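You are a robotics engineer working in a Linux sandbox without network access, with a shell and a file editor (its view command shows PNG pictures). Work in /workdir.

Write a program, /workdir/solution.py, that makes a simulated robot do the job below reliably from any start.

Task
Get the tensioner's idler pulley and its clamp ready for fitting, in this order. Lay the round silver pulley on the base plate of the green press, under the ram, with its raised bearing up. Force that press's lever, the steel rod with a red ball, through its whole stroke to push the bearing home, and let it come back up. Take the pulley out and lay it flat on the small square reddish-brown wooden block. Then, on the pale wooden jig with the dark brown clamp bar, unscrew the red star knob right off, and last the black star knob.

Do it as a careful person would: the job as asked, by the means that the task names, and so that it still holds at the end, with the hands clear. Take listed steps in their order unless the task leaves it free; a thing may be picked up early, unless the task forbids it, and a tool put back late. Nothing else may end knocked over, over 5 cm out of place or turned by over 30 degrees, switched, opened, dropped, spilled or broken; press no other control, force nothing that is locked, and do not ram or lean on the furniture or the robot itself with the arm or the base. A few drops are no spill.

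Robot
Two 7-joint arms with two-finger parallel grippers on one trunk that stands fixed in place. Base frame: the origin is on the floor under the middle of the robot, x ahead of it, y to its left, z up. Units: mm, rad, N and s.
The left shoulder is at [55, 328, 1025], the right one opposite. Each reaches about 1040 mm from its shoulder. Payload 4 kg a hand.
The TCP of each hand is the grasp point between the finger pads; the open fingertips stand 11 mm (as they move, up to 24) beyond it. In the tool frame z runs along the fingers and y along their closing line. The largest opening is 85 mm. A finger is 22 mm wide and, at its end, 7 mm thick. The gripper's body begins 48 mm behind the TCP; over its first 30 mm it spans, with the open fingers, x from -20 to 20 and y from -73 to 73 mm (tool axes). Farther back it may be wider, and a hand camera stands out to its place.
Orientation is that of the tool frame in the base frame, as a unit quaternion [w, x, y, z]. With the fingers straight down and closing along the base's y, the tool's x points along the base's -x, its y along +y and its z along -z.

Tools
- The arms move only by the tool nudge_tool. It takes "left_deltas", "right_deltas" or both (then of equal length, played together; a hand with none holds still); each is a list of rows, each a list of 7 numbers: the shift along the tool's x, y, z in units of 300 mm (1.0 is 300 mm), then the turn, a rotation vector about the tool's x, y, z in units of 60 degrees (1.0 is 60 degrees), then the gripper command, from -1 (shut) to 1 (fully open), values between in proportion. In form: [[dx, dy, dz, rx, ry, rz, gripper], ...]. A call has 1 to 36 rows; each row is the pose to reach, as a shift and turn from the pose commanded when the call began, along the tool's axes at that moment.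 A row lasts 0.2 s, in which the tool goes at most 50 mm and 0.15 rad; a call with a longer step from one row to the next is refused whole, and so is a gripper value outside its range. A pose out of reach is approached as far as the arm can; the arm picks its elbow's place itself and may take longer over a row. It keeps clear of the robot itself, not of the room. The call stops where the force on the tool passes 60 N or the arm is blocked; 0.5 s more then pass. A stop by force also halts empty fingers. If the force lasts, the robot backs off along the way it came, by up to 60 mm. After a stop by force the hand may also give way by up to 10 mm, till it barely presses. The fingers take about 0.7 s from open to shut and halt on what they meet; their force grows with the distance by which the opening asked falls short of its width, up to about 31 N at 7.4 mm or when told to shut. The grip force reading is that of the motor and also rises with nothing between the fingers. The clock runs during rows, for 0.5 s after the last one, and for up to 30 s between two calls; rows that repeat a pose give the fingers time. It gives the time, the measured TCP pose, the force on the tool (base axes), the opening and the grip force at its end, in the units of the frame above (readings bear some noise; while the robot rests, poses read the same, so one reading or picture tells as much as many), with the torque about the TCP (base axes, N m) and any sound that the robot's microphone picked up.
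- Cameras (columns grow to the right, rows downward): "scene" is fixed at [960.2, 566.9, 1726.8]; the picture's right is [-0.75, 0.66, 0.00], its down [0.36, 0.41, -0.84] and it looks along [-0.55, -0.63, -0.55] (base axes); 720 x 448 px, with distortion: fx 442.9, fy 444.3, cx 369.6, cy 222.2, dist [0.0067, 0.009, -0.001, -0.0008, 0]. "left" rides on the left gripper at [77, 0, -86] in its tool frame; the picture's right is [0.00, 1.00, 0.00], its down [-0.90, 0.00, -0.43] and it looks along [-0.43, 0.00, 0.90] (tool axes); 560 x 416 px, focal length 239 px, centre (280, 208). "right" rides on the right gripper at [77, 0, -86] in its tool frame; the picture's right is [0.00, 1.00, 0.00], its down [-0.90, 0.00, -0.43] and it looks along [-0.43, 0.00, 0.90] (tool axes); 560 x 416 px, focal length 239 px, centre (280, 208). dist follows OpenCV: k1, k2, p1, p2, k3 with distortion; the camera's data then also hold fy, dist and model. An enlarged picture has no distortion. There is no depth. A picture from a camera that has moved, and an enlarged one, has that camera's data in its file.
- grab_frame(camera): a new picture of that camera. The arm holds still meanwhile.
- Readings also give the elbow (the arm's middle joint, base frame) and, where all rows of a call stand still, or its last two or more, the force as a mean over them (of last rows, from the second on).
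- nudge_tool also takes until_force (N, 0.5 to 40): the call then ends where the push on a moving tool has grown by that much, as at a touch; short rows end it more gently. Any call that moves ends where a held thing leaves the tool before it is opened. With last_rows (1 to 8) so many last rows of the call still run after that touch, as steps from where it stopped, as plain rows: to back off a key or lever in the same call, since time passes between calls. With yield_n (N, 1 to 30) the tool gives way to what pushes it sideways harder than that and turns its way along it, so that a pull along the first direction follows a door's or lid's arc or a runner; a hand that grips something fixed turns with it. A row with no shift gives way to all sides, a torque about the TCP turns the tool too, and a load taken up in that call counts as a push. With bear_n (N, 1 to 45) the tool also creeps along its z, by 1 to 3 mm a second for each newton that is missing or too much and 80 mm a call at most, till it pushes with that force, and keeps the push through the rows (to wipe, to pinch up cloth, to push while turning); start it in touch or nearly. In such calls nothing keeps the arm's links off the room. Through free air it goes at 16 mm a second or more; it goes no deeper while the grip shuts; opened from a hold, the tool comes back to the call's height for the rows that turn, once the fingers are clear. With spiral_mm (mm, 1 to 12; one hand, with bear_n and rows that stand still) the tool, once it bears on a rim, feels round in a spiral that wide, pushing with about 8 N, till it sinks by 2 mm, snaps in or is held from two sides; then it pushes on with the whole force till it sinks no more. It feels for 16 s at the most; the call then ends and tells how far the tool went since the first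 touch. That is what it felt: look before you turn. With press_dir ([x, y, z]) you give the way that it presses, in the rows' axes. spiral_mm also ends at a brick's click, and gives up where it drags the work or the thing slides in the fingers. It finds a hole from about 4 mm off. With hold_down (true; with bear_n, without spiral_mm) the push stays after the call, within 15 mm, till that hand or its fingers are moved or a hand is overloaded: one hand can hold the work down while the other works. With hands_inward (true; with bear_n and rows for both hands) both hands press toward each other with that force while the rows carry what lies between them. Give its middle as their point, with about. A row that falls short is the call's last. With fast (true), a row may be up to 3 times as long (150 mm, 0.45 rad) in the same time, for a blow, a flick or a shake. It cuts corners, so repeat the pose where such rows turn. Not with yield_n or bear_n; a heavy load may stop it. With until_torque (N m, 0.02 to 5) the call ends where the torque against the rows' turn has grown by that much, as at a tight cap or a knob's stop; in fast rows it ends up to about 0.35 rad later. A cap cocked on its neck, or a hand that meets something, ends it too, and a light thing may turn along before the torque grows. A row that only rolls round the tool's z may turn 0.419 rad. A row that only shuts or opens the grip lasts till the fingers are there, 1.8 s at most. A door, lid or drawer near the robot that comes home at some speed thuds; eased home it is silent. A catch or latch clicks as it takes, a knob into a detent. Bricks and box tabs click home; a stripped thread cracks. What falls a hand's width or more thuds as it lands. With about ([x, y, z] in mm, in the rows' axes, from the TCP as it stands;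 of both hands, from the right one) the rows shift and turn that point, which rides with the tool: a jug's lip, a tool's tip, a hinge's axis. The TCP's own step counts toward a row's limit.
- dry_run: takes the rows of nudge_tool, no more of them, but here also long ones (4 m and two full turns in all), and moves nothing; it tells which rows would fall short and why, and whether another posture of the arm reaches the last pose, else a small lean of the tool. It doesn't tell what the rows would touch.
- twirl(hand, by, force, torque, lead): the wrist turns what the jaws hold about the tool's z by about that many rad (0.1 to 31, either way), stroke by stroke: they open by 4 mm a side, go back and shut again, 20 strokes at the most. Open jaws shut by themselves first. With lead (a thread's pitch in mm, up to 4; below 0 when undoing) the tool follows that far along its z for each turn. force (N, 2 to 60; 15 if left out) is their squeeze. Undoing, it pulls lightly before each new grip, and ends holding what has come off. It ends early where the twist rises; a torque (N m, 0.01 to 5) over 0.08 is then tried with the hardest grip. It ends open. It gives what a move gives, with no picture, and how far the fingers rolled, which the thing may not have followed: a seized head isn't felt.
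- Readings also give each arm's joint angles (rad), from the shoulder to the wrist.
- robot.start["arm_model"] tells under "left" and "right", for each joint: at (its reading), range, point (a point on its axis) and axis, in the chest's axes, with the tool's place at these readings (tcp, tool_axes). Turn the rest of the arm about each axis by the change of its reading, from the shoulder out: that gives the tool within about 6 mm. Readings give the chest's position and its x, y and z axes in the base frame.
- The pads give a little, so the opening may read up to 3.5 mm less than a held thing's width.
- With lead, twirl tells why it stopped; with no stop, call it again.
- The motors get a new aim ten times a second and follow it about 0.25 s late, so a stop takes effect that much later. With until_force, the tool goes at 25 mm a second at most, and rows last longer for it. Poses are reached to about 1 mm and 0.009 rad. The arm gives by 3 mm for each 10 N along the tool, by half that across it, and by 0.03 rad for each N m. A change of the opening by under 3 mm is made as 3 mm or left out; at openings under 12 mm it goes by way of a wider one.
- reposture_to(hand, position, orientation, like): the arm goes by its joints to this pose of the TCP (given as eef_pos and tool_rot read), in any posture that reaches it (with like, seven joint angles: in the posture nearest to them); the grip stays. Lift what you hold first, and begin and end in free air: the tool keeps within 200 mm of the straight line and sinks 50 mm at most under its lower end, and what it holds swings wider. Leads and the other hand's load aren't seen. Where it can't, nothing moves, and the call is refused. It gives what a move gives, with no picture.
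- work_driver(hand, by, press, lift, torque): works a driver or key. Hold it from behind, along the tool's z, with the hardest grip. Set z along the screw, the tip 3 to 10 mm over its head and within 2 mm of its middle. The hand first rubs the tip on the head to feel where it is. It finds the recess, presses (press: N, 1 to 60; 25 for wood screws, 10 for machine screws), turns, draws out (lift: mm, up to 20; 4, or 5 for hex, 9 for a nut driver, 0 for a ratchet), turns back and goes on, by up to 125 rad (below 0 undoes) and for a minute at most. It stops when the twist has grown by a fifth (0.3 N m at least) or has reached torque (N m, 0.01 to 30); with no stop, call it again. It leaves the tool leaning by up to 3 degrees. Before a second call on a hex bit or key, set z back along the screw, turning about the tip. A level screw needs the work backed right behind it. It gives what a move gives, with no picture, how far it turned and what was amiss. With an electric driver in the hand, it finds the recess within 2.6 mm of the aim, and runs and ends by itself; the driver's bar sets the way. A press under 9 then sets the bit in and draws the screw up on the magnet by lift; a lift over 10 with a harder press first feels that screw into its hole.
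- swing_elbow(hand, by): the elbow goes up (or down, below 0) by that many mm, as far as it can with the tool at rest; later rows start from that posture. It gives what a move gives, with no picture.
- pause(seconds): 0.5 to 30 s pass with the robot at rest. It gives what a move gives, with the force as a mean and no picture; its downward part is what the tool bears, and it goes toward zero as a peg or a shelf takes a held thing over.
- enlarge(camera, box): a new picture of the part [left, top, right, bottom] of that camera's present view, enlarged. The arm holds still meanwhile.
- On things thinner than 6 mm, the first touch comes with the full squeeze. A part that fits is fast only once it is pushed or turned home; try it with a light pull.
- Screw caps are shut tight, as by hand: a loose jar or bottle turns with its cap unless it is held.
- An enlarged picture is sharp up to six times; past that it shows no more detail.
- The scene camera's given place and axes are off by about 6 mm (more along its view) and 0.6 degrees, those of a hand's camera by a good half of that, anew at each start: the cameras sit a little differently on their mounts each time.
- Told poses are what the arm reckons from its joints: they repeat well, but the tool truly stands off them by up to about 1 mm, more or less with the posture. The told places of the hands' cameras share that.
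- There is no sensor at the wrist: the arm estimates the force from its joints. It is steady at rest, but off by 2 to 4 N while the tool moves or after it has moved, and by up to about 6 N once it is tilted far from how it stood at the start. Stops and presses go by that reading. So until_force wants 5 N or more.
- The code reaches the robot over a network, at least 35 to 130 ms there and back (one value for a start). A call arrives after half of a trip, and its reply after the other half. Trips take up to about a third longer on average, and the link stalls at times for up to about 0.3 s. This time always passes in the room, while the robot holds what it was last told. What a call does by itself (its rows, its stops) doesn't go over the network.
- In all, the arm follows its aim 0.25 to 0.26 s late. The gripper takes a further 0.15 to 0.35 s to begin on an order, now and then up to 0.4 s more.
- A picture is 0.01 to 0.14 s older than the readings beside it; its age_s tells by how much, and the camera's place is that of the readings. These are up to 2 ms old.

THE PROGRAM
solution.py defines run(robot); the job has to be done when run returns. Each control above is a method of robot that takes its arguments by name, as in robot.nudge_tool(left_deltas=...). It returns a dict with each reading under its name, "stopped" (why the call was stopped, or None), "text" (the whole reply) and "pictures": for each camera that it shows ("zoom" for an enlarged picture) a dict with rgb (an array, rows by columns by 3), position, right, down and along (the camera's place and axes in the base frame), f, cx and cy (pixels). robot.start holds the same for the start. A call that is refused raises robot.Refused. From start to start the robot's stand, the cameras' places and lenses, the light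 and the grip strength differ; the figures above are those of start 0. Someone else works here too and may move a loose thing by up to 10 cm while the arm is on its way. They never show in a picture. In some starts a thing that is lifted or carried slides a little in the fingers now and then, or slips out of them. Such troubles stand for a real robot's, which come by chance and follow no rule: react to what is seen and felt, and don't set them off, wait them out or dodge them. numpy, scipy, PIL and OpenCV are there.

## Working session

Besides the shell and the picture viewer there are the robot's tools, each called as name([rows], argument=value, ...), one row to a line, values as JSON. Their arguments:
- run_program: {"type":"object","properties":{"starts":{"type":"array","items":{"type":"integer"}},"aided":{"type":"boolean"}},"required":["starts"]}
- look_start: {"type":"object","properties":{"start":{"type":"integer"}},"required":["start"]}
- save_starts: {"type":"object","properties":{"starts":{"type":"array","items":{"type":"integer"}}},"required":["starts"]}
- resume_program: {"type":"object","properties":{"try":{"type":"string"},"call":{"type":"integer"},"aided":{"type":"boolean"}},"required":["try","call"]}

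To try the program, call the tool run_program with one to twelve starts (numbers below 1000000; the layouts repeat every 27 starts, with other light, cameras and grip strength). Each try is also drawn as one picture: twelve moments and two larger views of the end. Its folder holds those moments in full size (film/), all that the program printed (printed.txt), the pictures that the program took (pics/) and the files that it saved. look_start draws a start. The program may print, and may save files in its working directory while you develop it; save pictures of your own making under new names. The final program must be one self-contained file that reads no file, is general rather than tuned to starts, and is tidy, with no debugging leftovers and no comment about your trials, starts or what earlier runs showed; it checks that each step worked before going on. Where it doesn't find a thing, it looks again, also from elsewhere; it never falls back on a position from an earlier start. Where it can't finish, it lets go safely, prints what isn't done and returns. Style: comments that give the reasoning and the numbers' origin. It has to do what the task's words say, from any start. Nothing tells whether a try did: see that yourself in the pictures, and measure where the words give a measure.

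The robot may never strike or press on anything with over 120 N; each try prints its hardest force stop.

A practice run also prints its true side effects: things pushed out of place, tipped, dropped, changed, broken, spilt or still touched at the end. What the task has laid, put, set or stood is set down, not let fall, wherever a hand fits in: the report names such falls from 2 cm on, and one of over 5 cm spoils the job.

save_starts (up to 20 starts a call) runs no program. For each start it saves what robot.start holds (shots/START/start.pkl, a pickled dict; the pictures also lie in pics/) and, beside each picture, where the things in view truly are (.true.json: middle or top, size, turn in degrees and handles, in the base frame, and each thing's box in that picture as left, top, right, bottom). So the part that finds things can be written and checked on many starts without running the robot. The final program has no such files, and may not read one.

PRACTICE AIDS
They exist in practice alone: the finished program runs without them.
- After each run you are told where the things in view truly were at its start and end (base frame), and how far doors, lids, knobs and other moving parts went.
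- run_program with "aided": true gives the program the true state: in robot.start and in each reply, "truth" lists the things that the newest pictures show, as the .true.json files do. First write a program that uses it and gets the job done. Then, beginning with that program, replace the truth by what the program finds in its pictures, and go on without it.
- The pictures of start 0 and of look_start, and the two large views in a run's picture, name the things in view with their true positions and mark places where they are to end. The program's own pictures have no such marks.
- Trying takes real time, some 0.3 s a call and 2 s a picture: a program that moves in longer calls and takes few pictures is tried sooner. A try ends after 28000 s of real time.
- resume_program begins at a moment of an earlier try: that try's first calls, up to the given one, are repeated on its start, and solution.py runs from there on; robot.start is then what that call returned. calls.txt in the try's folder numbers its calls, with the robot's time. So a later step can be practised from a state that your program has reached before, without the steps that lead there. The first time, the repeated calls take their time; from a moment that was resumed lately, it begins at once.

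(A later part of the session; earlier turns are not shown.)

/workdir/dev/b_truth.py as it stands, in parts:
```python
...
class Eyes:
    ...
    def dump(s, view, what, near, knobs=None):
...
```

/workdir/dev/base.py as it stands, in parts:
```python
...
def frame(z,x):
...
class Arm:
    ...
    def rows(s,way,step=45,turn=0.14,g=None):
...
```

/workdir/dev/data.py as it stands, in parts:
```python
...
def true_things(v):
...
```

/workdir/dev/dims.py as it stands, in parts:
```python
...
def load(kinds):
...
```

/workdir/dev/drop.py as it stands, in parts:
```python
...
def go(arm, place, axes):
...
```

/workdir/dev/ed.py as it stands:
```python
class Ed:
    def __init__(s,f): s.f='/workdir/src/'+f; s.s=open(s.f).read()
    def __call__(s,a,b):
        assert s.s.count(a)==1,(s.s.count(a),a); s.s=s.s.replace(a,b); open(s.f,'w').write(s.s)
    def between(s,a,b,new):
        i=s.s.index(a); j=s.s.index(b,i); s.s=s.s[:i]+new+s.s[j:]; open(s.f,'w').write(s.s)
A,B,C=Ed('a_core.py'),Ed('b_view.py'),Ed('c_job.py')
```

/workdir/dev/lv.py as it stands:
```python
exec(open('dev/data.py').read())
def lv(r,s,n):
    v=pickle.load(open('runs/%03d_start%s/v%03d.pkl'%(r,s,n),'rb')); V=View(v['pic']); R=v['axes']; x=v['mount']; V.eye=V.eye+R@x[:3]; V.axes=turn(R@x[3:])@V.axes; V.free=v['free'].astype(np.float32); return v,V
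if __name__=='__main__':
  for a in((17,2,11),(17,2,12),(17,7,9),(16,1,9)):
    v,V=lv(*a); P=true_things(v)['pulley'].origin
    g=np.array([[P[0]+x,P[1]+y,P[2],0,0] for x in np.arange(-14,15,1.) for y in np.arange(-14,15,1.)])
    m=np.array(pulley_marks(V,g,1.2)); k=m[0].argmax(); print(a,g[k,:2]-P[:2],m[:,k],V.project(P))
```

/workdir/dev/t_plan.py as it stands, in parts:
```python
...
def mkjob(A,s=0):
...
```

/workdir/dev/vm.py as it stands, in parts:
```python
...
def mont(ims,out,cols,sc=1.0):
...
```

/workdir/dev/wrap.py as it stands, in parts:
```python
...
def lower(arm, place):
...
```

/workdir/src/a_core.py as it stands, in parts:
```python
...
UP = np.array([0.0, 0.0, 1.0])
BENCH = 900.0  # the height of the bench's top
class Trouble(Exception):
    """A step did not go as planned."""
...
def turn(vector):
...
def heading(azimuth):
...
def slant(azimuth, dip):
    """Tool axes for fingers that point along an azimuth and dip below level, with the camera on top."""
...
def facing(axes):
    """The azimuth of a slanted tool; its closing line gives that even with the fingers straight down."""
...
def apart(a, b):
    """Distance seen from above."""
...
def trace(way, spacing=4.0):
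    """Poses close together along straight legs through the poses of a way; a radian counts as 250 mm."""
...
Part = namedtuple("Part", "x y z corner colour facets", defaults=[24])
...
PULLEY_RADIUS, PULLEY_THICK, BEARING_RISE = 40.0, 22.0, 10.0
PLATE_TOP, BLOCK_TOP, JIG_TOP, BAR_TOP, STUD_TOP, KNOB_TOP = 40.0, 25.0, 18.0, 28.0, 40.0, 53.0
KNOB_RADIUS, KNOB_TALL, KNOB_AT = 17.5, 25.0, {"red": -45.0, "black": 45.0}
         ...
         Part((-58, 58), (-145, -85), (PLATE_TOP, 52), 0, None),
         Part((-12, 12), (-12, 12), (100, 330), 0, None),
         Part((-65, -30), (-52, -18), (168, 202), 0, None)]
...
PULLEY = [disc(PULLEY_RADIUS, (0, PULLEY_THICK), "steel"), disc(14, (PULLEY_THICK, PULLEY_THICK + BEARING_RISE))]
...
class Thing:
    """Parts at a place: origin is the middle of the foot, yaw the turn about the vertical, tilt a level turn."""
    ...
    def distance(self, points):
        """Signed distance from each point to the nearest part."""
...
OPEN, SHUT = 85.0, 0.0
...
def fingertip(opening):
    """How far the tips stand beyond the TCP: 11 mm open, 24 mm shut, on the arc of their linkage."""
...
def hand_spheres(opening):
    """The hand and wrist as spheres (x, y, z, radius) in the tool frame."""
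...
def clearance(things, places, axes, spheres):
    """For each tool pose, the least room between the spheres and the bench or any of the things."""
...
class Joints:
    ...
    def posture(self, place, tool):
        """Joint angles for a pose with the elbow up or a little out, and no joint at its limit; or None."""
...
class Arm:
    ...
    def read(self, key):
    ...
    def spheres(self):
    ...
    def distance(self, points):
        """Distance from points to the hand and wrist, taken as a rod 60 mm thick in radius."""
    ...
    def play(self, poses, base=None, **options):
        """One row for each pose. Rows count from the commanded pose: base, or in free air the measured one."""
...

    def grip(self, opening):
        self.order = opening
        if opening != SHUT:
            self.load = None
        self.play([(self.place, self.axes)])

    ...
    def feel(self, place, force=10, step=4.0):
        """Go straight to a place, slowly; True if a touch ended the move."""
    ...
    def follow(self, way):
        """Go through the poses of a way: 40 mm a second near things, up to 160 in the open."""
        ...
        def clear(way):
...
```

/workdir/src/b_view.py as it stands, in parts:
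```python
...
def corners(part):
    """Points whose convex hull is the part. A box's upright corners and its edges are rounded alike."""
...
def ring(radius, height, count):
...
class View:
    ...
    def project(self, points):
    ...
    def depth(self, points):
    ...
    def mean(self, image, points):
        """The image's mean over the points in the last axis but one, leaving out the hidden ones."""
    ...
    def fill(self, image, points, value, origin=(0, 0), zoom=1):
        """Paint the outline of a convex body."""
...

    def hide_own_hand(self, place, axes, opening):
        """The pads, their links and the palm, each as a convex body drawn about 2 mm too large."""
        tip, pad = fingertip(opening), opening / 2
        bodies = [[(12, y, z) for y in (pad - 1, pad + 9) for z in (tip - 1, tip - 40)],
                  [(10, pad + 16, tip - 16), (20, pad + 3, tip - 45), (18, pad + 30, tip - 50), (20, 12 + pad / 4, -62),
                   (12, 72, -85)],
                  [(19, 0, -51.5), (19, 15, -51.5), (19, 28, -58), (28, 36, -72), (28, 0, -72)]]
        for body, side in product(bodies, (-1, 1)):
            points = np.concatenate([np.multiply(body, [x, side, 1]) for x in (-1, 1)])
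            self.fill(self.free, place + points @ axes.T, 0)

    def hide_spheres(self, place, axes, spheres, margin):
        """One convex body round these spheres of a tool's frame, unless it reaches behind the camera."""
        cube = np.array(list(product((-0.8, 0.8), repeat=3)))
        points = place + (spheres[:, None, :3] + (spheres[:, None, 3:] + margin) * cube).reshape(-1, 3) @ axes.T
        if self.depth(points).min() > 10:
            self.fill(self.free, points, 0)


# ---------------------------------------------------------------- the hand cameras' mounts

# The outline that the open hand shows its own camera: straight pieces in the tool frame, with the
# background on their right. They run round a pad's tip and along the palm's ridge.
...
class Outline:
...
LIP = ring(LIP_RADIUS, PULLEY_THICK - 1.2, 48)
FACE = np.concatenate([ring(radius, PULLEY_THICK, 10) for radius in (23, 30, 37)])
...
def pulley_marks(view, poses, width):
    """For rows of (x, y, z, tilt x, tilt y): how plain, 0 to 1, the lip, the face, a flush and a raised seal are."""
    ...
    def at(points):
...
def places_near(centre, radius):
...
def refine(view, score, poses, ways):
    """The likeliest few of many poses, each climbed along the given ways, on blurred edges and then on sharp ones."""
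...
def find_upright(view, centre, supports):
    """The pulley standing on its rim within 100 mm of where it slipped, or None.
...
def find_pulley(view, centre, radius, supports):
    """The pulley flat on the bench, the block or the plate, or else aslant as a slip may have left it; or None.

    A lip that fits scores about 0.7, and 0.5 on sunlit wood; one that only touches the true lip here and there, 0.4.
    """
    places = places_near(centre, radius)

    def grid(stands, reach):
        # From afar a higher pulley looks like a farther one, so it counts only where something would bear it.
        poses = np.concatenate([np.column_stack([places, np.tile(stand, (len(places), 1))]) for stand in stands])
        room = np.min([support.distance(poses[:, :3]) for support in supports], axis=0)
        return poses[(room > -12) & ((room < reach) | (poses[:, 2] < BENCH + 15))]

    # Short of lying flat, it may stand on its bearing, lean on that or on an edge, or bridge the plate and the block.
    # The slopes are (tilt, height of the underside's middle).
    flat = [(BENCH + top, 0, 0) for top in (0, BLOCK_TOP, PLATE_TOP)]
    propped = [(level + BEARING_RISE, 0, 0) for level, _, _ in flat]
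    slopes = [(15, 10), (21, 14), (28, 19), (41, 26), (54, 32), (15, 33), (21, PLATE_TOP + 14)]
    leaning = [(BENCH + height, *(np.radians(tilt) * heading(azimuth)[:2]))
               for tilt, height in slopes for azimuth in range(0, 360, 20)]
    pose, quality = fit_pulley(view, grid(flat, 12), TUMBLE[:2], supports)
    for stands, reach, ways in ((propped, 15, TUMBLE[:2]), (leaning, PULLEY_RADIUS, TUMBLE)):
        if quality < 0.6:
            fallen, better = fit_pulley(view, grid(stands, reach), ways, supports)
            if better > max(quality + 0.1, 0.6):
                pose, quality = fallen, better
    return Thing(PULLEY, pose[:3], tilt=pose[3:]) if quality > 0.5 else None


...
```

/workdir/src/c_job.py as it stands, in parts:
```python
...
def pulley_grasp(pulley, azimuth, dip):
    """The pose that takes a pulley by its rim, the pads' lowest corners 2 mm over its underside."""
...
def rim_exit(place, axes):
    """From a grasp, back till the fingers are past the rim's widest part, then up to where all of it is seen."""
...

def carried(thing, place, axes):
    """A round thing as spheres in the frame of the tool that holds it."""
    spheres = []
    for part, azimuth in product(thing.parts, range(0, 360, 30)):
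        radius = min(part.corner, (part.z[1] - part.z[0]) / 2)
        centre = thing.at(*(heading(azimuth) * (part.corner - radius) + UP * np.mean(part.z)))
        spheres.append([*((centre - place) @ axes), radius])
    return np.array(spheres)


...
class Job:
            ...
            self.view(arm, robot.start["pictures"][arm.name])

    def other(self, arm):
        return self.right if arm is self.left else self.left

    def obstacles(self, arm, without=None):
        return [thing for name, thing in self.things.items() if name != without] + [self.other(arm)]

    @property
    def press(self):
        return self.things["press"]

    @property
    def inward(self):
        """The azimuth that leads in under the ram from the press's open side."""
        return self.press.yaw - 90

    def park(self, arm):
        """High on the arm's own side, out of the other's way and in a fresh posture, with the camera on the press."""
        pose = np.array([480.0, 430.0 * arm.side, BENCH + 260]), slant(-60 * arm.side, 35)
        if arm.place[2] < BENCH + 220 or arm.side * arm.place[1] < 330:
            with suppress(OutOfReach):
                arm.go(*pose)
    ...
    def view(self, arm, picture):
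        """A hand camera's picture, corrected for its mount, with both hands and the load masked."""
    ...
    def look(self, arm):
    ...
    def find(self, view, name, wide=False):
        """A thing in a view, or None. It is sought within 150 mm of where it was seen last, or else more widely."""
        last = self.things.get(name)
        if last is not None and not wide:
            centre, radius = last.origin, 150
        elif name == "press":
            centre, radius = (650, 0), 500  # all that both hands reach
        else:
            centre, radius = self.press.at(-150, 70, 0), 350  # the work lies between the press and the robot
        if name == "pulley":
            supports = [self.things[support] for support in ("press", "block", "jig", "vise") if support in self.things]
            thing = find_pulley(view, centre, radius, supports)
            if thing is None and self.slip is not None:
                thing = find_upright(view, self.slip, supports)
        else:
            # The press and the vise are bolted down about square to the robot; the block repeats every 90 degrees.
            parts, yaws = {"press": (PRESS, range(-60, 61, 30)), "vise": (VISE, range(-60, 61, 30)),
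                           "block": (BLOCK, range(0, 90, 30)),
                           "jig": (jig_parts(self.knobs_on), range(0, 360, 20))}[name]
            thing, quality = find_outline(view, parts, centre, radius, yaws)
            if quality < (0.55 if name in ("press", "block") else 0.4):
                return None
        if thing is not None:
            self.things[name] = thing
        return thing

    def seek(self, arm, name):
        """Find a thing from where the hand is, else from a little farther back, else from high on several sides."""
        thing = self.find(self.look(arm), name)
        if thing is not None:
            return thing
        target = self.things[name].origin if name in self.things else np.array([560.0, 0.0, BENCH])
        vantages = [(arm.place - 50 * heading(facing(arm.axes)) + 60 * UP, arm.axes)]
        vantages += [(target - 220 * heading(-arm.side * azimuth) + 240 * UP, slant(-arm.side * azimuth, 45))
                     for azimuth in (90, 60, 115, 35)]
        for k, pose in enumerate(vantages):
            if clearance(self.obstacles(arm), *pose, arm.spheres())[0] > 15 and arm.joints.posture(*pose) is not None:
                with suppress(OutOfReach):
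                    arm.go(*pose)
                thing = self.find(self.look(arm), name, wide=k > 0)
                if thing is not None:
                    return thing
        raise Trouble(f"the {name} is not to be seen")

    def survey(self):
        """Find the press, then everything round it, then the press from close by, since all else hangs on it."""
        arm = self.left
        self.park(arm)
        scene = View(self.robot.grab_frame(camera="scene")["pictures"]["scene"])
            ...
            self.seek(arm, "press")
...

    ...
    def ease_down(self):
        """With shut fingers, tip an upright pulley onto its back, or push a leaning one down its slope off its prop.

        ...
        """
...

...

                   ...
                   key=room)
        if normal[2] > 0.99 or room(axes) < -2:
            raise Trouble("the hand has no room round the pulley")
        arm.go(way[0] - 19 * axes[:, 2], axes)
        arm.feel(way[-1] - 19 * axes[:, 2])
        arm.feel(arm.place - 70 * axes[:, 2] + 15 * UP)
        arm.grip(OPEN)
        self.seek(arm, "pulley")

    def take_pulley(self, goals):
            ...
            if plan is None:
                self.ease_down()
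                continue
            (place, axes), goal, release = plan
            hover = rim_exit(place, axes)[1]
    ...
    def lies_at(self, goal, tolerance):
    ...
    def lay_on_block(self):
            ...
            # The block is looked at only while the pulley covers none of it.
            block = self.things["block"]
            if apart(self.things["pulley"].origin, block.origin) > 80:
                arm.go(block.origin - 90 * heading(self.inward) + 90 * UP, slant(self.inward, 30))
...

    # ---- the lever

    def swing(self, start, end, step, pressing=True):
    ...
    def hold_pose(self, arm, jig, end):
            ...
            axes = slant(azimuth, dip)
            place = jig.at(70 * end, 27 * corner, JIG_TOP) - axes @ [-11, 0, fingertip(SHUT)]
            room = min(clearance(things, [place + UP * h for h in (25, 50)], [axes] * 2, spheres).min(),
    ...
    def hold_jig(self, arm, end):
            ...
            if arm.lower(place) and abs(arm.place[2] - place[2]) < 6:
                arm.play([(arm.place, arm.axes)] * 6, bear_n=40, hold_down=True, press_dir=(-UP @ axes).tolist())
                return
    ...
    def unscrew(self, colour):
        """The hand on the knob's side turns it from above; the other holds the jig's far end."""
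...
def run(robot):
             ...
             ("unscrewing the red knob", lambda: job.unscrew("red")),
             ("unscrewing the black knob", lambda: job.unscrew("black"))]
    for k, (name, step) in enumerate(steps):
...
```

View /workdir/pics/m0.png

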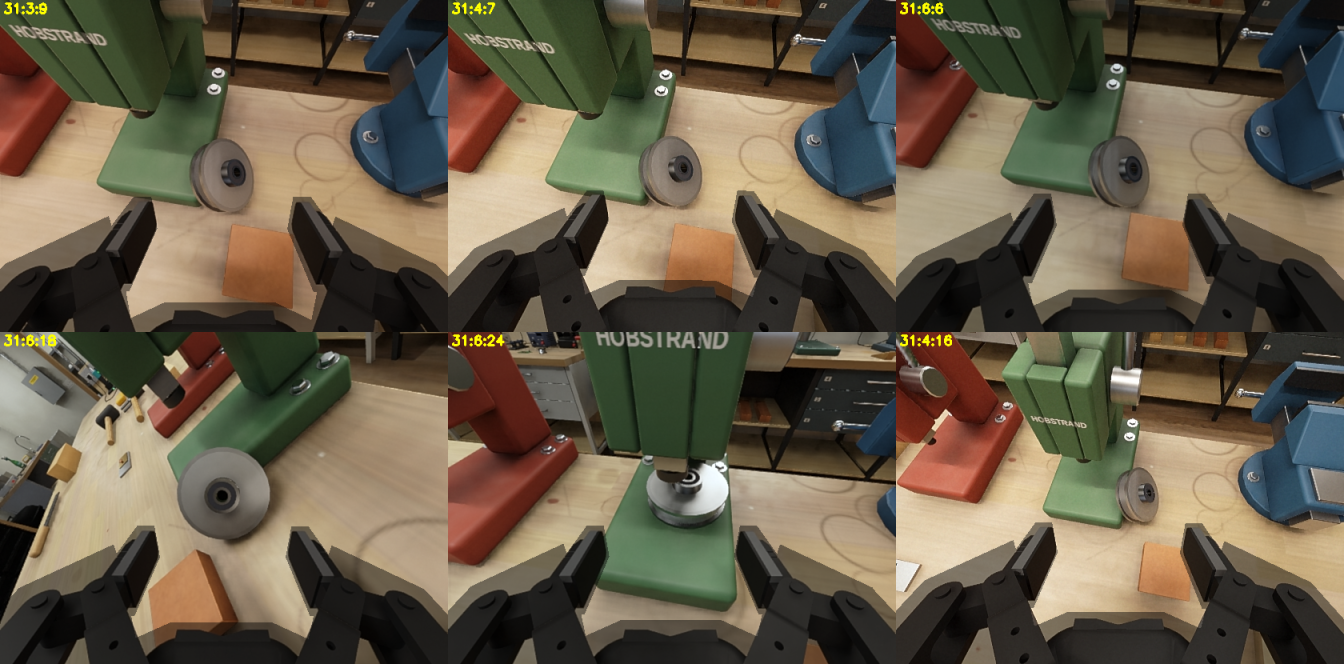

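```bash
cd /workdir && cat > dev/t18.py <<'EOF'
exec(open('dev/lv.py').read().split("if __name__")[0]); import time,os
from multiprocessing import Pool
cv2.setNumThreads(1)
LOG=[]
def fit_pulley(view, poses, ways, supports):
    def score(rows, width):
        lip, face, flush, raised = pulley_marks(view, rows, width)
        return 2 * lip + np.minimum(face, 0.8-0.6*np.linalg.norm(rows[:,3:],axis=1)*K) + np.maximum(flush, raised) / 2
    for pose in refine(view, score, poses[view.mean(view.maps["steel"], poses[:, None, :3] + FACE[:10]) > 0.25], ways):
        m = np.ravel(pulley_marks(view, pose[None], 1.2))
        body = pose[:3] + ring(30, PULLEY_THICK / 2, 12) @ turn([*pose[3:], 0]).T
        room = min(body[:, 2].min() - BENCH, *(support.distance(body).min() for support in supports))
        LOG.append((len(ways),pose,m,room))
    return None,0.0
K=float(sys.argv[1])
def one(f):
    p=f.split('/'); a=int(p[1][:3]),p[1].split('start')[1],int(p[2][1:4]); v=pickle.load(open(f,'rb'))
    if 'free' not in v or v['cam']!='left' or v['held'] or not v['truth'] or 'arbor press anvil' not in v['all']: return []
    v,V=lv(*a); T=true_things(v); t=v['all'].get('idler pulley')
    if t is None or len(T)<5: return []
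    LOG.clear(); S=[T[k] for k in('press','block','jig','vise')]
    find_pulley(V,np.array(t['centre'])+[20,20,0],150,S)
    return [(a,t['tilt'],n,np.linalg.norm(Thing(PULLEY,p[:3],tilt=p[3:]).at(0,0,11)-t['centre']),np.degrees(np.linalg.norm(p[3:])),m,room,p[:3]-T['press'].origin) for n,p,m,room in LOG]
fs=sorted(f for pat in sys.argv[2:] for f in glob.glob('runs/%s/v*.pkl'%pat))
with Pool(os.cpu_count()) as P: R=[x for r in P.map(one,fs,1) for x in r]
pickle.dump(R,open('dev/t18_%s.pkl'%sys.argv[1],'wb')); print(len(fs),len(R))
EOF
ls runs | sed 's/_start.*//' | uniq -c | tail -18 | tr '\n' ' '; time python dev/t18.py 1 '031_*' '029_*' '030_*' '017_*'
```

```text
     12 014       4 015       1 016       6 017       7 018       1 019       1 020       1 021       6 022       1 023       1 024       1 025       1 026       1 027       5 028       3 029       4 030       3 031 315 5076
real	4m17.292s
user	7m52.642s
sys	0m31.586s
```

```bash
cd /workdir && cat > dev/t19.py <<'EOF'
import pickle,sys,numpy as np
np.set_printoptions(precision=2,suppress=True,linewidth=200)
R=pickle.load(open('dev/t18_%s.pkl'%sys.argv[1],'rb'))
R=[r for r in R if r[6]>-3 and r[4]<60]
print('TRUE leaning best per view')
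views={}
for r in R: views.setdefault(r[0],[]).append(r)
out=[]
for a,rs in views.items():
    if 20<rs[0][1]<70:
        t=[r for r in rs if r[3]<12 and abs(r[4]-r[1])<10]
        if t: b=max(t,key=lambda r:r[5][0]); out.append('%s %.0f/%.0f %s'%(a[1:],b[3],b[4]-b[1],b[5]))
        else: out.append('%s none'%(a[1:],))
print(' | '.join(out))
print('FALSE with lip>.5, seal>.25')
n=0
for a,rs in views.items():
    good=[r for r in rs if r[3]<12 and r[5][0]>0.6 and r[2]==2 and r[5][1]>0.5]
    f=[r for r in rs if r[3]>20 and r[5][0]>0.5 and max(r[5][2:])>0.25 and r[5][1]>0.2]
    if f and not good:
        b=max(f,key=lambda r:r[5][0]); n+=1
        print(a,b[1],b[2],'d%.0f t%.0f'%(b[3],b[4]),b[5],b[7].round())
print(n)
EOF
python dev/t19.py 1
```

```text
TRUE leaning best per view
('7', 15) 6/-1 [0.69 0.95 0.19 0.49] | ('7', 16) 4/-1 [0.7  0.91 0.26 0.49] | ('9', 5) 2/-6 [0.78 1.   0.35 1.  ] | ('9', 6) 2/-5 [0.79 1.   0.87 1.  ] | ('6', 12) none | ('3', 9) none | ('3', 10) none | ('3', 11) none | ('3', 12) 2/-1 [0.73 0.89 0.42 0.81] | ('3', 13) 2/-4 [0.74 0.94 0.7  0.78] | ('4', 7) none | ('4', 8) 1/-3 [0.56 0.59 0.02 0.41] | ('4', 9) none | ('4', 10) 3/-3 [0.58 0.29 0.08 0.44] | ('4', 12) none | ('4', 13) 4/-9 [0.61 0.4  0.   0.34] | ('4', 14) 5/-10 [0.61 0.52 0.   0.28] | ('4', 15) none | ('4', 16) 7/-10 [0.61 0.27 0.01 0.25] | ('6', 6) none | ('6', 7) 3/-2 [0.6  0.6  0.13 0.41] | ('6', 8) 6/-9 [0.6  0.46 0.09 0.44] | ('6', 9) 7/-10 [0.6  0.4  0.07 0.34] | ('6', 10) 6/-9 [0.59 0.38 0.03 0.39] | ('6', 11) 12/-5 [0.54 0.49 0.   0.43] | ('6', 12) none | ('6', 13) none | ('6', 14) none | ('6', 15) none | ('6', 16) 2/-9 [0.74 0.97 0.76 0.67] | ('6', 17) 2/-6 [0.75 0.97 0.95 1.  ] | ('6', 18) 2/-7 [0.73 0.86 0.59 0.67]
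FALSE with lip>.5, seal>.25
(17, '2', 21) 0 5 d21 t1 [0.61 0.76 0.45 0.69] [-7. 12. 54.]
(17, '2', 29) 0 5 d31 t22 [0.56 0.76 0.13 0.65] [-1. 27. 59.]
(17, '5', 17) 16 5 d57 t23 [0.61 0.56 0.08 0.3 ] [-68.  28.  53.]
(17, '5', 24) 0 5 d20 t2 [0.64 0.83 0.54 0.67] [-8. 15. 55.]
(29, '3', 5) 90 5 d133 t35 [0.76 0.27 0.3  0.23] [-82. -92.  48.]
(29, '3', 6) 90 5 d28 t44 [0.67 0.38 0.27 0.09] [-96.  20.  27.]
(29, '3', 8) 90 5 d26 t38 [0.63 0.4  0.28 0.1 ] [-96.  21.  26.]
(29, '3', 9) 90 5 d145 t17 [0.7  0.24 1.   0.6 ] [24.  2. 55.]
(29, '3', 10) 90 5 d31 t44 [0.67 0.37 0.28 0.09] [-94.  17.  26.]
(29, '4', 1) 0 5 d33 t1 [0.67 1.   0.63 0.25] [-164.   16.   11.]
(30, '3', 5) 90 5 d117 t35 [0.72 0.27 0.31 0.23] [-82. -82.  56.]
(30, '3', 6) 90 5 d27 t38 [0.62 0.4  0.3  0.09] [-95.  10.  24.]
(30, '3', 7) 90 5 d26 t39 [0.63 0.4  0.31 0.09] [-95.  12.  26.]
(30, '3', 8) 90 5 d21 t45 [0.66 0.38 0.28 0.08] [-98.  20.  32.]
(30, '4', 6) 90 5 d109 t26 [0.57 0.22 0.06 0.58] [-84. -75.  52.]
(30, '4', 7) 90 5 d106 t31 [0.54 0.47 0.36 0.18] [-70. -75.  20.]
(30, '4', 8) 90 5 d110 t31 [0.53 0.48 0.37 0.17] [-69. -79.  18.]
(30, '6', 5) 90 5 d137 t38 [0.64 0.27 0.46 0.  ] [-75. -83.  43.]
(31, '4', 1) 0 5 d33 t0 [0.66 1.   0.73 0.17] [-164.   16.   10.]
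(31, '4', 6) 90 5 d108 t26 [0.58 0.22 0.11 0.5 ] [-86. -73.  54.]
(31, '6', 5) 90 5 d132 t33 [0.62 0.27 0.49 0.  ] [-76. -82.  45.]
21
```

```bash
cd /workdir && cat dev/t_plan.py | head -30; ls runs/031_start6 | grep -v '^v' ; grep -n 'TRUE idler' runs/031_start6/log.txt | tail -3; sed -n '/-94\|730.*-44/,$p' runs/031_start6/log.txt | tail -22 | cut -c1-150
```

```text
exec(open('dev/data.py').read()); exec(open('src/c_job.py').read())
import time
class Rb:
    class Refused(Exception): pass
def mkjob(A,s=0):
    r=Rb(); r.start=pickle.load(open(f'shots/{s}/start.pkl','rb')); j=Job(r); A=np.array([*A,900.])
    j.things=dict(press=Thing(PRESS,A),lever=Thing(LEVER,A),vise=Thing(VISE,A+[-340,-68,0]),block=Thing(BLOCK,A+[-140,120,0]),jig=Thing(jig_parts(KNOB_AT),A+[-310,220,0],90),pulley=Thing(PULLEY,A+[-160,-15,0]))
    j.reading=dict(j.reading); return j
def desc(p): return 'az %d dip %d'%(round(facing(p[1])),round(np.degrees(np.arcsin(-p[1][2,2]))))
if __name__=='__main__':
  for A in((730,-60),(680,-160),(730,-10),(780,-60)):
    j=mkjob(A); anvil=j.press.at(0,0,40); front=j.press.at(0,44,40); t0=time.time()
    g,goal,r=j.plan_hop([anvil,front]); print(A,desc(g),goal-j.press.origin,desc(r),'%.1fs'%(time.time()-t0))
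    j.things['pulley']=Thing(PULLEY,front); g,goal,r=j.plan_hop([anvil,front]); print('   front',desc(g),goal-j.press.origin,desc(r))
    j.things['pulley']=Thing(PULLEY,anvil); g,goal,r=j.plan_hop([j.things['block'].at(0,0,25)]); print('   out',desc(g),goal-j.press.origin,desc(r), clearance(j.obstacles(j.left,'pulley'),g[0]+10*UP,g[1],hand_spheres(80)))
    for arm,end in((j.left,1),(j.right,-1)):
        p=j.hold_pose(arm,j.things['jig'],end); print('   hold',p[0]-j.things['jig'].origin,desc(p),arm.joints.posture(*p))
    for arm,c in((j.right,'red'),(j.left,'black')):
        k=j.things['jig'].at(KNOB_AT[c],0,53); o=azimuth_of(k-arm.joints.points[1])
        print('   turn',c,[(d,None if q is None else round(q[6],1)) for d in(-50,0,50) for q in[arm.joints.posture(k,slant(o+d,90))]], arm.joints.posture(np.array([450.0,k[1]+260*arm.side,1140]),slant(o-50,75)))
    b,ax=lever_pose(j.press,0); print('   lever',j.right.joints.posture(b+[-200,-150,-50],slant(10,10)))
  for arm in(j.left,j.right): print(arm.joints.posture(np.array([480.0,430.0*arm.side,1160]),slant(-60*arm.side,35)),arm.joints.low,arm.joints.high)
calls.txt
film
film.png
log.txt
pics
printed.txt
solution.py
162:   TRUE idler pulley [680.0, -160.0, 969.0] -59.0 0
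167:   TRUE idler pulley [681.0, -160.0, 951.0] -59.0 0
174:   TRUE idler pulley [669.0, -194.0, 951.0] -60.0 0
```

```bash
cd /workdir && sed -n '162,200p' runs/031_start6/log.txt | sed 's/ q \[[^]]*\]//' | cut -c1-140; cat runs/031_start6/printed.txt | head; echo; for d in runs/0[12]*_start* runs/03*_start*; do [ -f $d/log.txt ] && python - $d <<'EOF'
import sys,re
d=sys.argv[1]; L=open(d+'/log.txt').read().split('\n')
last={}; out=[]; grips=0
for i,l in enumerate(L):
    m=re.match(r'\s+TRUE (idler pulley|cherry foot block|clamping jig) \[(.*?)\]',l)
    if m and m.group(1)!='idler pulley': out.append('%s@%d %s'%(m.group(1)[:6],i,m.group(2)))
    elif m and i<22: out.append('pul@%d %s'%(i,m.group(2)))
if out: print(d[5:],out[:3])
EOF
done | cut -c1-170 | tail -30
```

```text
   TRUE idler pulley [680.0, -160.0, 969.0] -59.0 0
   HELD [-0.3  0.1 -5.7] 0
258 l lower>lower>feel 9 [ 681 -160  957] F [ 0  0 -3] g74 ['stopped in row 9 (left hand): the force on the tool changed by as much as was a
259 l press_bearing>hop>grip 1 [ 681 -160  957] F [ 0  0 -3] g85 
261 l press_bearing>hop>follow 8 [669 -90 997] F [ 0 -1 -4] g85 
   TRUE idler pulley [681.0, -160.0, 951.0] -59.0 0
   look 23 left mount q 0.95 
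   find pulley err [-1.   0.2  0. ] yaw 0 tilt [0. 0.] 
266 l go>go>follow 19 [ 479  429 1161] F [ 1  0 -2] g85 
268 l press_bearing>park>reposture 0 [ 480  430 1159] F [ 0 -1 -2] g85 
269 l _run_code>press_bearing>grip 1 [ 480  430 1159] F [ 0  0 -2] g85 
273 l go>go>follow 19 [669 -91 996] F [ 1  0 -3] g85 
   TRUE idler pulley [669.0, -194.0, 951.0] -60.0 0
   look 24 left mount q 0.95 
   find pulley err [ 0.5  1.  -0.2] yaw 0 tilt [-15.5  -4.7] 
pressing the bearing home: the pulley could not be gripped
Done.

012_start1 ['pul@18 680.0, -116.0, 962.0']
012_start2 ['pul@18 570.0, -26.0, 911.0']
012_start24 ['pul@16 619.0, -73.0, 911.0']
012_start5 ['pul@17 730.0, 33.0, 962.0']
013_start1 ['pul@16 680.0, -116.0, 963.0', 'pul@21 680.0, -117.0, 951.0', 'clampi@97 370.0, 59.0, 920.0']
013_start2 ['pul@16 729.0, 32.0, 960.0', 'pul@21 730.0, 32.0, 951.0', 'clampi@100 420.0, 209.0, 920.0']
013_start24 ['pul@16 780.0, -15.0, 961.0', 'pul@21 780.0, -14.0, 951.0', 'clampi@97 470.0, 159.0, 920.0']
013_start3 ['pul@16 730.0, -17.0, 960.0', 'pul@21 731.0, -16.0, 951.0', 'clampi@97 419.0, 159.0, 920.0']
013_start5 ['pul@9 535.0, -111.0, 911.0', 'pul@19 729.0, 34.0, 960.0', 'clampi@99 420.0, 209.0, 920.0']
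013_start7 ['pul@16 731.0, 34.0, 962.0', 'pul@21 730.0, 34.0, 951.0', 'clampi@91 419.0, 210.0, 920.0']
014_start12 ['pul@12 550.0, -104.0, 911.0']
014_start17 ['pul@12 544.0, 31.0, 911.0']
014_start26 ['pul@12 517.0, 19.0, 911.0']
016_start1 ['clampi@222 372.0, 59.0, 920.0']
017_start10 ['clampi@153 421.0, 211.0, 920.0']
017_start12 ['clampi@81 422.0, 209.0, 920.0']
018_start10 ['clampi@83 424.0, 208.0, 920.0', 'clampi@132 424.0, 213.0, 920.0']
018_start17 ['clampi@200 423.0, 209.0, 920.0', 'clampi@233 403.0, 188.0, 920.0']
018_start2 ['clampi@177 422.0, 209.0, 920.0']
018_start24 ['clampi@161 473.0, 159.0, 920.0']
022_start17 ['clampi@63 424.0, 210.0, 920.0']
022_start41 ['clampi@66 424.0, 210.0, 920.0']
022_start42 ['clampi@65 424.0, 209.0, 920.0']
028_start41 ['clampi@166 424.0, 212.0, 920.0']
029_start4 ['pul@20 478.0, -126.0, 911.0']
030_start6 ['cherry@66 565.0, -42.0, 912.0']
031_start3 ['pul@20 512.0, -104.0, 911.0']
```

```bash
cd /workdir && cat > dev/t_plan4.py <<'EOF'
exec(open('dev/t_plan.py').read().split("if __name__")[0])
from multiprocessing import Pool
def one(a):
    A,x,y=a; j=mkjob(A); P=Thing(PULLEY,j.press.at(x,y,40)); j.things['pulley']=P; out=[]
    things=j.obstacles(j.left,'pulley'); sp=hand_spheres(OPEN)
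    for dip,short in eval(sys.argv[1]):
        best=(-99,0)
        for az in range(-170,11,10):
            place,axes=pulley_grasp(P,az,dip); place=place-short*heading(az)
            pl,tu=trace([(place,axes),*rim_exit(place,axes)],10.)
            room=min(clearance(things,pl,tu,sp[sp[:,2]<-15]).min(),clearance(things,pl+10*UP,tu,sp).min(),clearance(things,pl,tu,sp).min()+6)
            if room>best[0] and room>-8 and all(j.left.joints.posture(p,axes) is not None for p in pl[[0,-1]]): best=room,az
        out.append('%3.0f/%4d'%best)
    return a,out
with Pool(2) as P:
    for a,o in P.map(one,[(A,x,y) for A in ((730,-10),(680,-160)) for y in (-10,-22,-35) for x in (-25,0,25)]): print(a,' | '.join(o))
EOF
time python dev/t_plan4.py '((20,0),(12,0),(8,0),(12,8),(8,8),(5,8))'
```

```text
((730, -10), -25, -10)   9/ -40 |   6/ -20 |   2/ -20 |   8/ -20 |   4/ -20 |  -3/-100
((730, -10), 0, -10)  -3/ -10 |   6/ -90 |   2/ -90 |   6/ -90 |   2/ -90 |  -3/ -90
((730, -10), 25, -10)  -4/ -90 |   6/ -90 |   2/ -90 |   6/ -90 |   2/ -90 |  -3/ -90
((730, -10), -25, -22)   9/ -40 |   6/ -20 |   2/ -20 |   8/ -20 |   4/ -20 |  -3/ -90
((730, -10), 0, -22)  -5/ -20 |   4/ -30 |   2/ -30 |   6/ -30 |   2/ -90 |  -3/ -90
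((730, -10), 25, -22) -99/   0 |  -2/ -90 |  -2/ -90 |   6/ -90 |   2/ -90 |  -3/ -90
((730, -10), -25, -35)   5/ -50 |   5/ -30 |   2/ -30 |   6/ -30 |   4/ -20 |  -3/ -20
((730, -10), 0, -35) -99/   0 |  -3/ -40 |  -2/ -40 |   1/ -30 |   1/ -30 |  -3/ -20
((730, -10), 25, -35) -99/   0 | -99/   0 | -99/   0 |  -7/ -90 |  -3/ -20 |  -4/ -20
((680, -160), -25, -10)   9/ -40 |   6/ -20 |   2/ -20 |   8/ -20 |   4/ -20 |  -3/-100
((680, -160), 0, -10)  -3/ -10 |   6/-100 |   2/-100 |   6/-100 |   2/-100 |  -3/-100
((680, -160), 25, -10)  -4/ -90 |   6/-100 |   2/-100 |   6/-100 |   2/-100 |  -3/-100
((680, -160), -25, -22)   9/ -40 |   6/ -20 |   2/ -20 |   8/ -20 |   4/ -20 |  -3/ -90
((680, -160), 0, -22)  -5/ -20 |   4/ -30 |   2/ -30 |   6/ -30 |   2/ -90 |  -3/ -90
((680, -160), 25, -22) -99/   0 |  -2/-100 |  -2/ -90 |   6/-100 |   2/ -90 |  -3/ -90
((680, -160), -25, -35)   5/ -50 |   5/ -30 |   2/ -30 |   6/ -30 |   4/ -20 |  -3/ -20
((680, -160), 0, -35) -99/   0 |  -3/ -40 |  -2/ -40 |   1/ -30 |   1/ -30 |  -3/ -20
((680, -160), 25, -35) -99/   0 | -99/   0 | -99/   0 |  -6/-100 |  -3/ -20 |  -4/ -20
real	0m13.636s
user	0m25.009s
sys	0m0.631s
```

```bash
cd /workdir && cp -r src src_bak_031 && python - <<'EOF'
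exec(open('/workdir/dev/ed.py').read())
B('''    def hide_own_hand(self, place, axes, opening):''','''    def hide(self, points):
        """Mask a convex body, unless it reaches behind the camera."""
        if self.depth(points).min() > 10:
            self.fill(self.free, points, 0)

    def hide_own_hand(self, place, axes, opening):''')
B.between('''        """One convex body round these spheres of a tool's frame, unless''','''

# ---------------------------------------------------------------- the hand cameras' mounts''','''        """One convex body round these spheres of a tool's frame."""
        cube = np.array(list(product((-0.8, 0.8), repeat=3)))
        points = (spheres[:, None, :3] + (spheres[:, None, 3:] + margin) * cube).reshape(-1, 3)
        self.hide(place + points @ axes.T)
''')
B('''    places = places_near(centre, radius)

    def grid''','''    places = places_near(centre, radius)
    for support in supports:
        for part in support.parts:
            if part.z[0] >= RAM_TIP:  # what hangs over the plate may hide some of the pulley
                view.hide(support.origin + corners(part) @ support.axes.T)

    def grid''')
A('''PLATE_TOP, BLOCK_TOP, JIG_TOP, BAR_TOP, STUD_TOP, KNOB_TOP = 40.0, 25.0, 18.0, 28.0, 40.0, 53.0''','''PLATE_TOP, RAM_TIP, BLOCK_TOP, JIG_TOP, BAR_TOP, STUD_TOP, KNOB_TOP = 40.0, 100.0, 25.0, 18.0, 28.0, 40.0, 53.0''')
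A('''Part((-12, 12), (-12, 12), (100, 330), 0, None),''','''Part((-12, 12), (-12, 12), (RAM_TIP, 330), 0, None),''')
C('''    @property
    def press(self):''','''    @property
    def supports(self):
        """The things that the pulley may lie on or lean against."""
        return [self.things[name] for name in ("press", "block", "jig", "vise") if name in self.things]

    @property
    def press(self):''')
C.between('''            supports = [self.things[support]''','''        else:
            # The press and the vise''','''            thing = find_pulley(view, centre, radius, self.supports)
''')
C.between('''    def seek(self, arm, name):''','''    def survey(self):''','''    def looks(self, arm, target):
        """Views from where the hand is, then from a little farther back, then from high on several sides."""
        yield self.look(arm)
        vantages = [(arm.place - 50 * heading(facing(arm.axes)) + 60 * UP, arm.axes)]
        vantages += [(target - 220 * heading(-arm.side * azimuth) + 240 * UP, slant(-arm.side * azimuth, 45))
                     for azimuth in (90, 60, 35, 115)]
        for pose in vantages:
            if clearance(self.obstacles(arm), *pose, arm.spheres())[0] > 15 and arm.joints.posture(*pose) is not None:
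                with suppress(OutOfReach):
                    arm.go(*pose)
                yield self.look(arm)

    def seek(self, arm, name):
        """Look till a thing is found."""
        views = []
        for view in self.looks(arm, self.things[name].origin if name in self.things else np.array([560, 0, BENCH])):
            if self.find(view, name, wide=len(views) > 1):
                return self.things[name]
            views.append(view)
        # From some sides a leaning pulley looks like an upright one, so that is the last thing tried.
        if name == "pulley" and self.slip is not None:
            for upright in filter(None, (find_upright(view, self.slip, self.supports) for view in views)):
                self.things[name] = upright
                return upright
        raise Trouble(f"the {name} is not to be seen")

''')
C('''        if normal[2] > 0.99 or room(axes) < -2:
            raise Trouble("the hand has no room round the pulley")
        arm.go(way[0] - 19 * axes[:, 2], axes)
        arm.feel(way[-1] - 19 * axes[:, 2])
        arm.feel(arm.place - 70 * axes[:, 2] + 15 * UP)
        arm.grip(OPEN)
        self.seek(arm, "pulley")
''','''        if room(axes) < -2:
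            raise Trouble("the hand has no room round the pulley")
        arm.go(way[0] - 19 * axes[:, 2], axes)
        arm.feel(way[-1] - 19 * axes[:, 2])
        arm.feel(arm.place - 70 * axes[:, 2] + 15 * UP)

    def draw_out(self):
        """With shut fingertips on its face, draw a pulley that lies too deep under the head to the plate's front."""
        arm, pulley, axes = self.left, self.things["pulley"], slant(self.inward + 10, 20)
        shift = self.press.at(0, 20, PLATE_TOP) - pulley.origin
        if abs(shift[2]) > 5:
            raise Trouble("the hand has no room round the pulley")
        place = tips_on(pulley.at(0, 0, PULLEY_THICK) - 28 * heading(self.inward), axes)
        arm.grip(SHUT)
        arm.go(place + 12 * UP, axes)
        if arm.lower(place):
            arm.bear([(arm.place + share * shift, axes) for share in (0, 0, 0, *np.linspace(0, 1, 20))], 15)
        arm.follow(rim_exit(arm.place + 12 * UP, axes))
''')
C('''                self.ease_down()
                continue
''','''                if expected.axes[2, 2] > 0.99:
                    self.draw_out()
                else:
                    self.ease_down()
                arm.grip(OPEN)
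                self.seek(arm, "pulley")
                continue
''')
C('''def carried(thing, place, axes):''','''def tips_on(point, axes):
    """The TCP's place when the lower corners of the shut, slanted fingers rest on a point."""
    return point - axes @ [-11, 0, fingertip(SHUT)]


def carried(thing, place, axes):''')
C('''place = jig.at(70 * end, 27 * corner, JIG_TOP) - axes @ [-11, 0, fingertip(SHUT)]''','''place = tips_on(jig.at(70 * end, 27 * corner, JIG_TOP), axes)''')
C('''arm.play([(arm.place, arm.axes)] * 6, bear_n=40, hold_down=True, press_dir=(-UP @ axes).tolist())''','''arm.bear([(arm.place, arm.axes)] * 6, 40, hold_down=True)''')
A('''    def grip(self, opening):''','''    def bear(self, poses, force, **options):
        """Rows that press straight down with a force."""
        self.play(poses, bear_n=force, press_dir=(-UP @ self.axes).tolist(), **options)

    def grip(self, opening):''')
C('''            block = self.things["block"]
            if apart(self.things["pulley"].origin, block.origin) > 80:''','''            block, pulley = self.things["block"], self.things["pulley"]
            if apart(pulley.origin, block.origin) > 80 or pulley.origin[2] < BENCH + 5:''')
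C('''    # ---- the lever
''','''    def check_block(self):
        """Someone may have moved the pulley meanwhile. It is laid again only if a look from close by agrees."""
        arm, top = self.left, self.things["block"].at(0, 0, BLOCK_TOP)
        if self.find(self.look(arm), "pulley") and self.lies_at(top, 20):
            return
        arm.go(top - 110 * heading(self.inward) + 90 * UP, slant(self.inward, 30))
        self.seek(arm, "pulley")
        if not self.lies_at(top, 20):
            self.lay_on_block()
        self.park(arm)

    # ---- the lever
''')
C('''lambda: job.unscrew("black"))]''','''lambda: job.unscrew("black")),
             ("seeing that the pulley is still on the block", job.check_block)]''')
EOF
cat > dev/t20.py <<'EOF'
exec(open('dev/lv.py').read().split("if __name__")[0])
for a in ((31,'6',24),(31,'6',23),(31,'6',25),(17,'2',21),(17,'2',29),(17,'5',24)):
    v,V=lv(*a); T=true_things(v); S=[T[k] for k in('press','block','jig','vise')]
    p=find_pulley(V,T['press'].origin,150,S)
    print(a,p and (p.origin-T['pulley'].origin,np.degrees(p.tilt),np.ravel(pulley_marks(V,np.r_[p.origin,p.tilt][None],1.2))), T['pulley'].origin-T['press'].origin)
EOF
python dev/t20.py
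```

```text
(31, '6', 24) (array([-1. ,  1.5,  0. ]), array([0., 0.]), array([0.63, 0.66, 0.26, 0.74], dtype=float32)) [-11. -34.  40.]
(31, '6', 23) (array([-1.  ,  0.25,  0.  ]), array([0., 0.]), array([0.7 , 0.87, 0.64, 0.88], dtype=float32)) [ 1.  0. 40.]Traceback (most recent call last):
  File "/workdir/dev/t20.py", line 3, in <module>
    v,V=lv(*a); T=true_things(v); S=[T[k] for k in('press','block','jig','vise')]
        ~~^^^^
  File "<string>", line 3, in lv
FileNotFoundError: [Errno 2] No such file or directory: 'runs/031_start6/v025.pkl'
```

```bash
cd /workdir && cat > dev/t20.py <<'EOF'
exec(open('dev/lv.py').read().split("if __name__")[0])
ims=[]
for a in ((31,'6',24),(31,'6',23),(17,'2',21),(17,'2',29),(17,'5',24),(18,'2',9)):
    v,V=lv(*a); T=true_things(v); S=[T[k] for k in('press','block','jig','vise')]
    p=find_pulley(V,T['press'].origin,150,S)
    print(a,p and (p.origin-T['pulley'].origin,np.degrees(p.tilt),np.ravel(pulley_marks(V,np.r_[p.origin,p.tilt][None],1.2))), T['pulley'].origin-T['press'].origin)
    u=V.project(T['pulley'].at(0,0,22)).astype(int); Z=4
    im=np.clip(V.rgb*(0.55+0.45*V.free[...,None]),0,255).astype(np.uint8); o=np.clip(u-[70,55],0,None); im=cv2.resize(im[o[1]:o[1]+110,o[0]:o[0]+140],None,fx=Z,fy=Z)
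    if p:
        for q in np.vstack([V.project(p.origin+LIP),V.project(p.origin+FACE)]): cv2.circle(im,tuple(((q-o+0.5)*Z).astype(int)),2,(255,0,0),-1)
    ims.append(im)
mont(ims,'pics/m0.png',3,0.8)
EOF
python dev/t20.py
```

```text
(31, '6', 24) (array([-1. ,  1.5,  0. ]), array([0., 0.]), array([0.63, 0.66, 0.26, 0.74], dtype=float32)) [-11. -34.  40.]
(31, '6', 23) (array([-1.  ,  0.25,  0.  ]), array([0., 0.]), array([0.7 , 0.87, 0.64, 0.88], dtype=float32)) [ 1.  0. 40.]
(17, '2', 21) (array([ 0.75, -0.25,  0.  ]), array([0., 0.]), array([0.7 , 0.95, 0.64, 0.52], dtype=float32)) [ 0. -1. 40.]
(17, '2', 29) (array([0.75, 0.25, 0.  ]), array([0., 0.]), array([0.71, 0.95, 0.64, 0.49], dtype=float32)) [ 0. -2. 40.]
(17, '5', 24) (array([-1.5, -1.5,  0. ]), array([0., 0.]), array([0.68, 0.93, 0.65, 0.55], dtype=float32)) [ 0.  4. 40.]
(18, '2', 9) (array([ 0.75, -0.5 ,  0.  ]), array([0., 0.]), array([0.72, 0.9 , 0.55, 1.  ], dtype=float32)) [ 0.  0. 40.]
```

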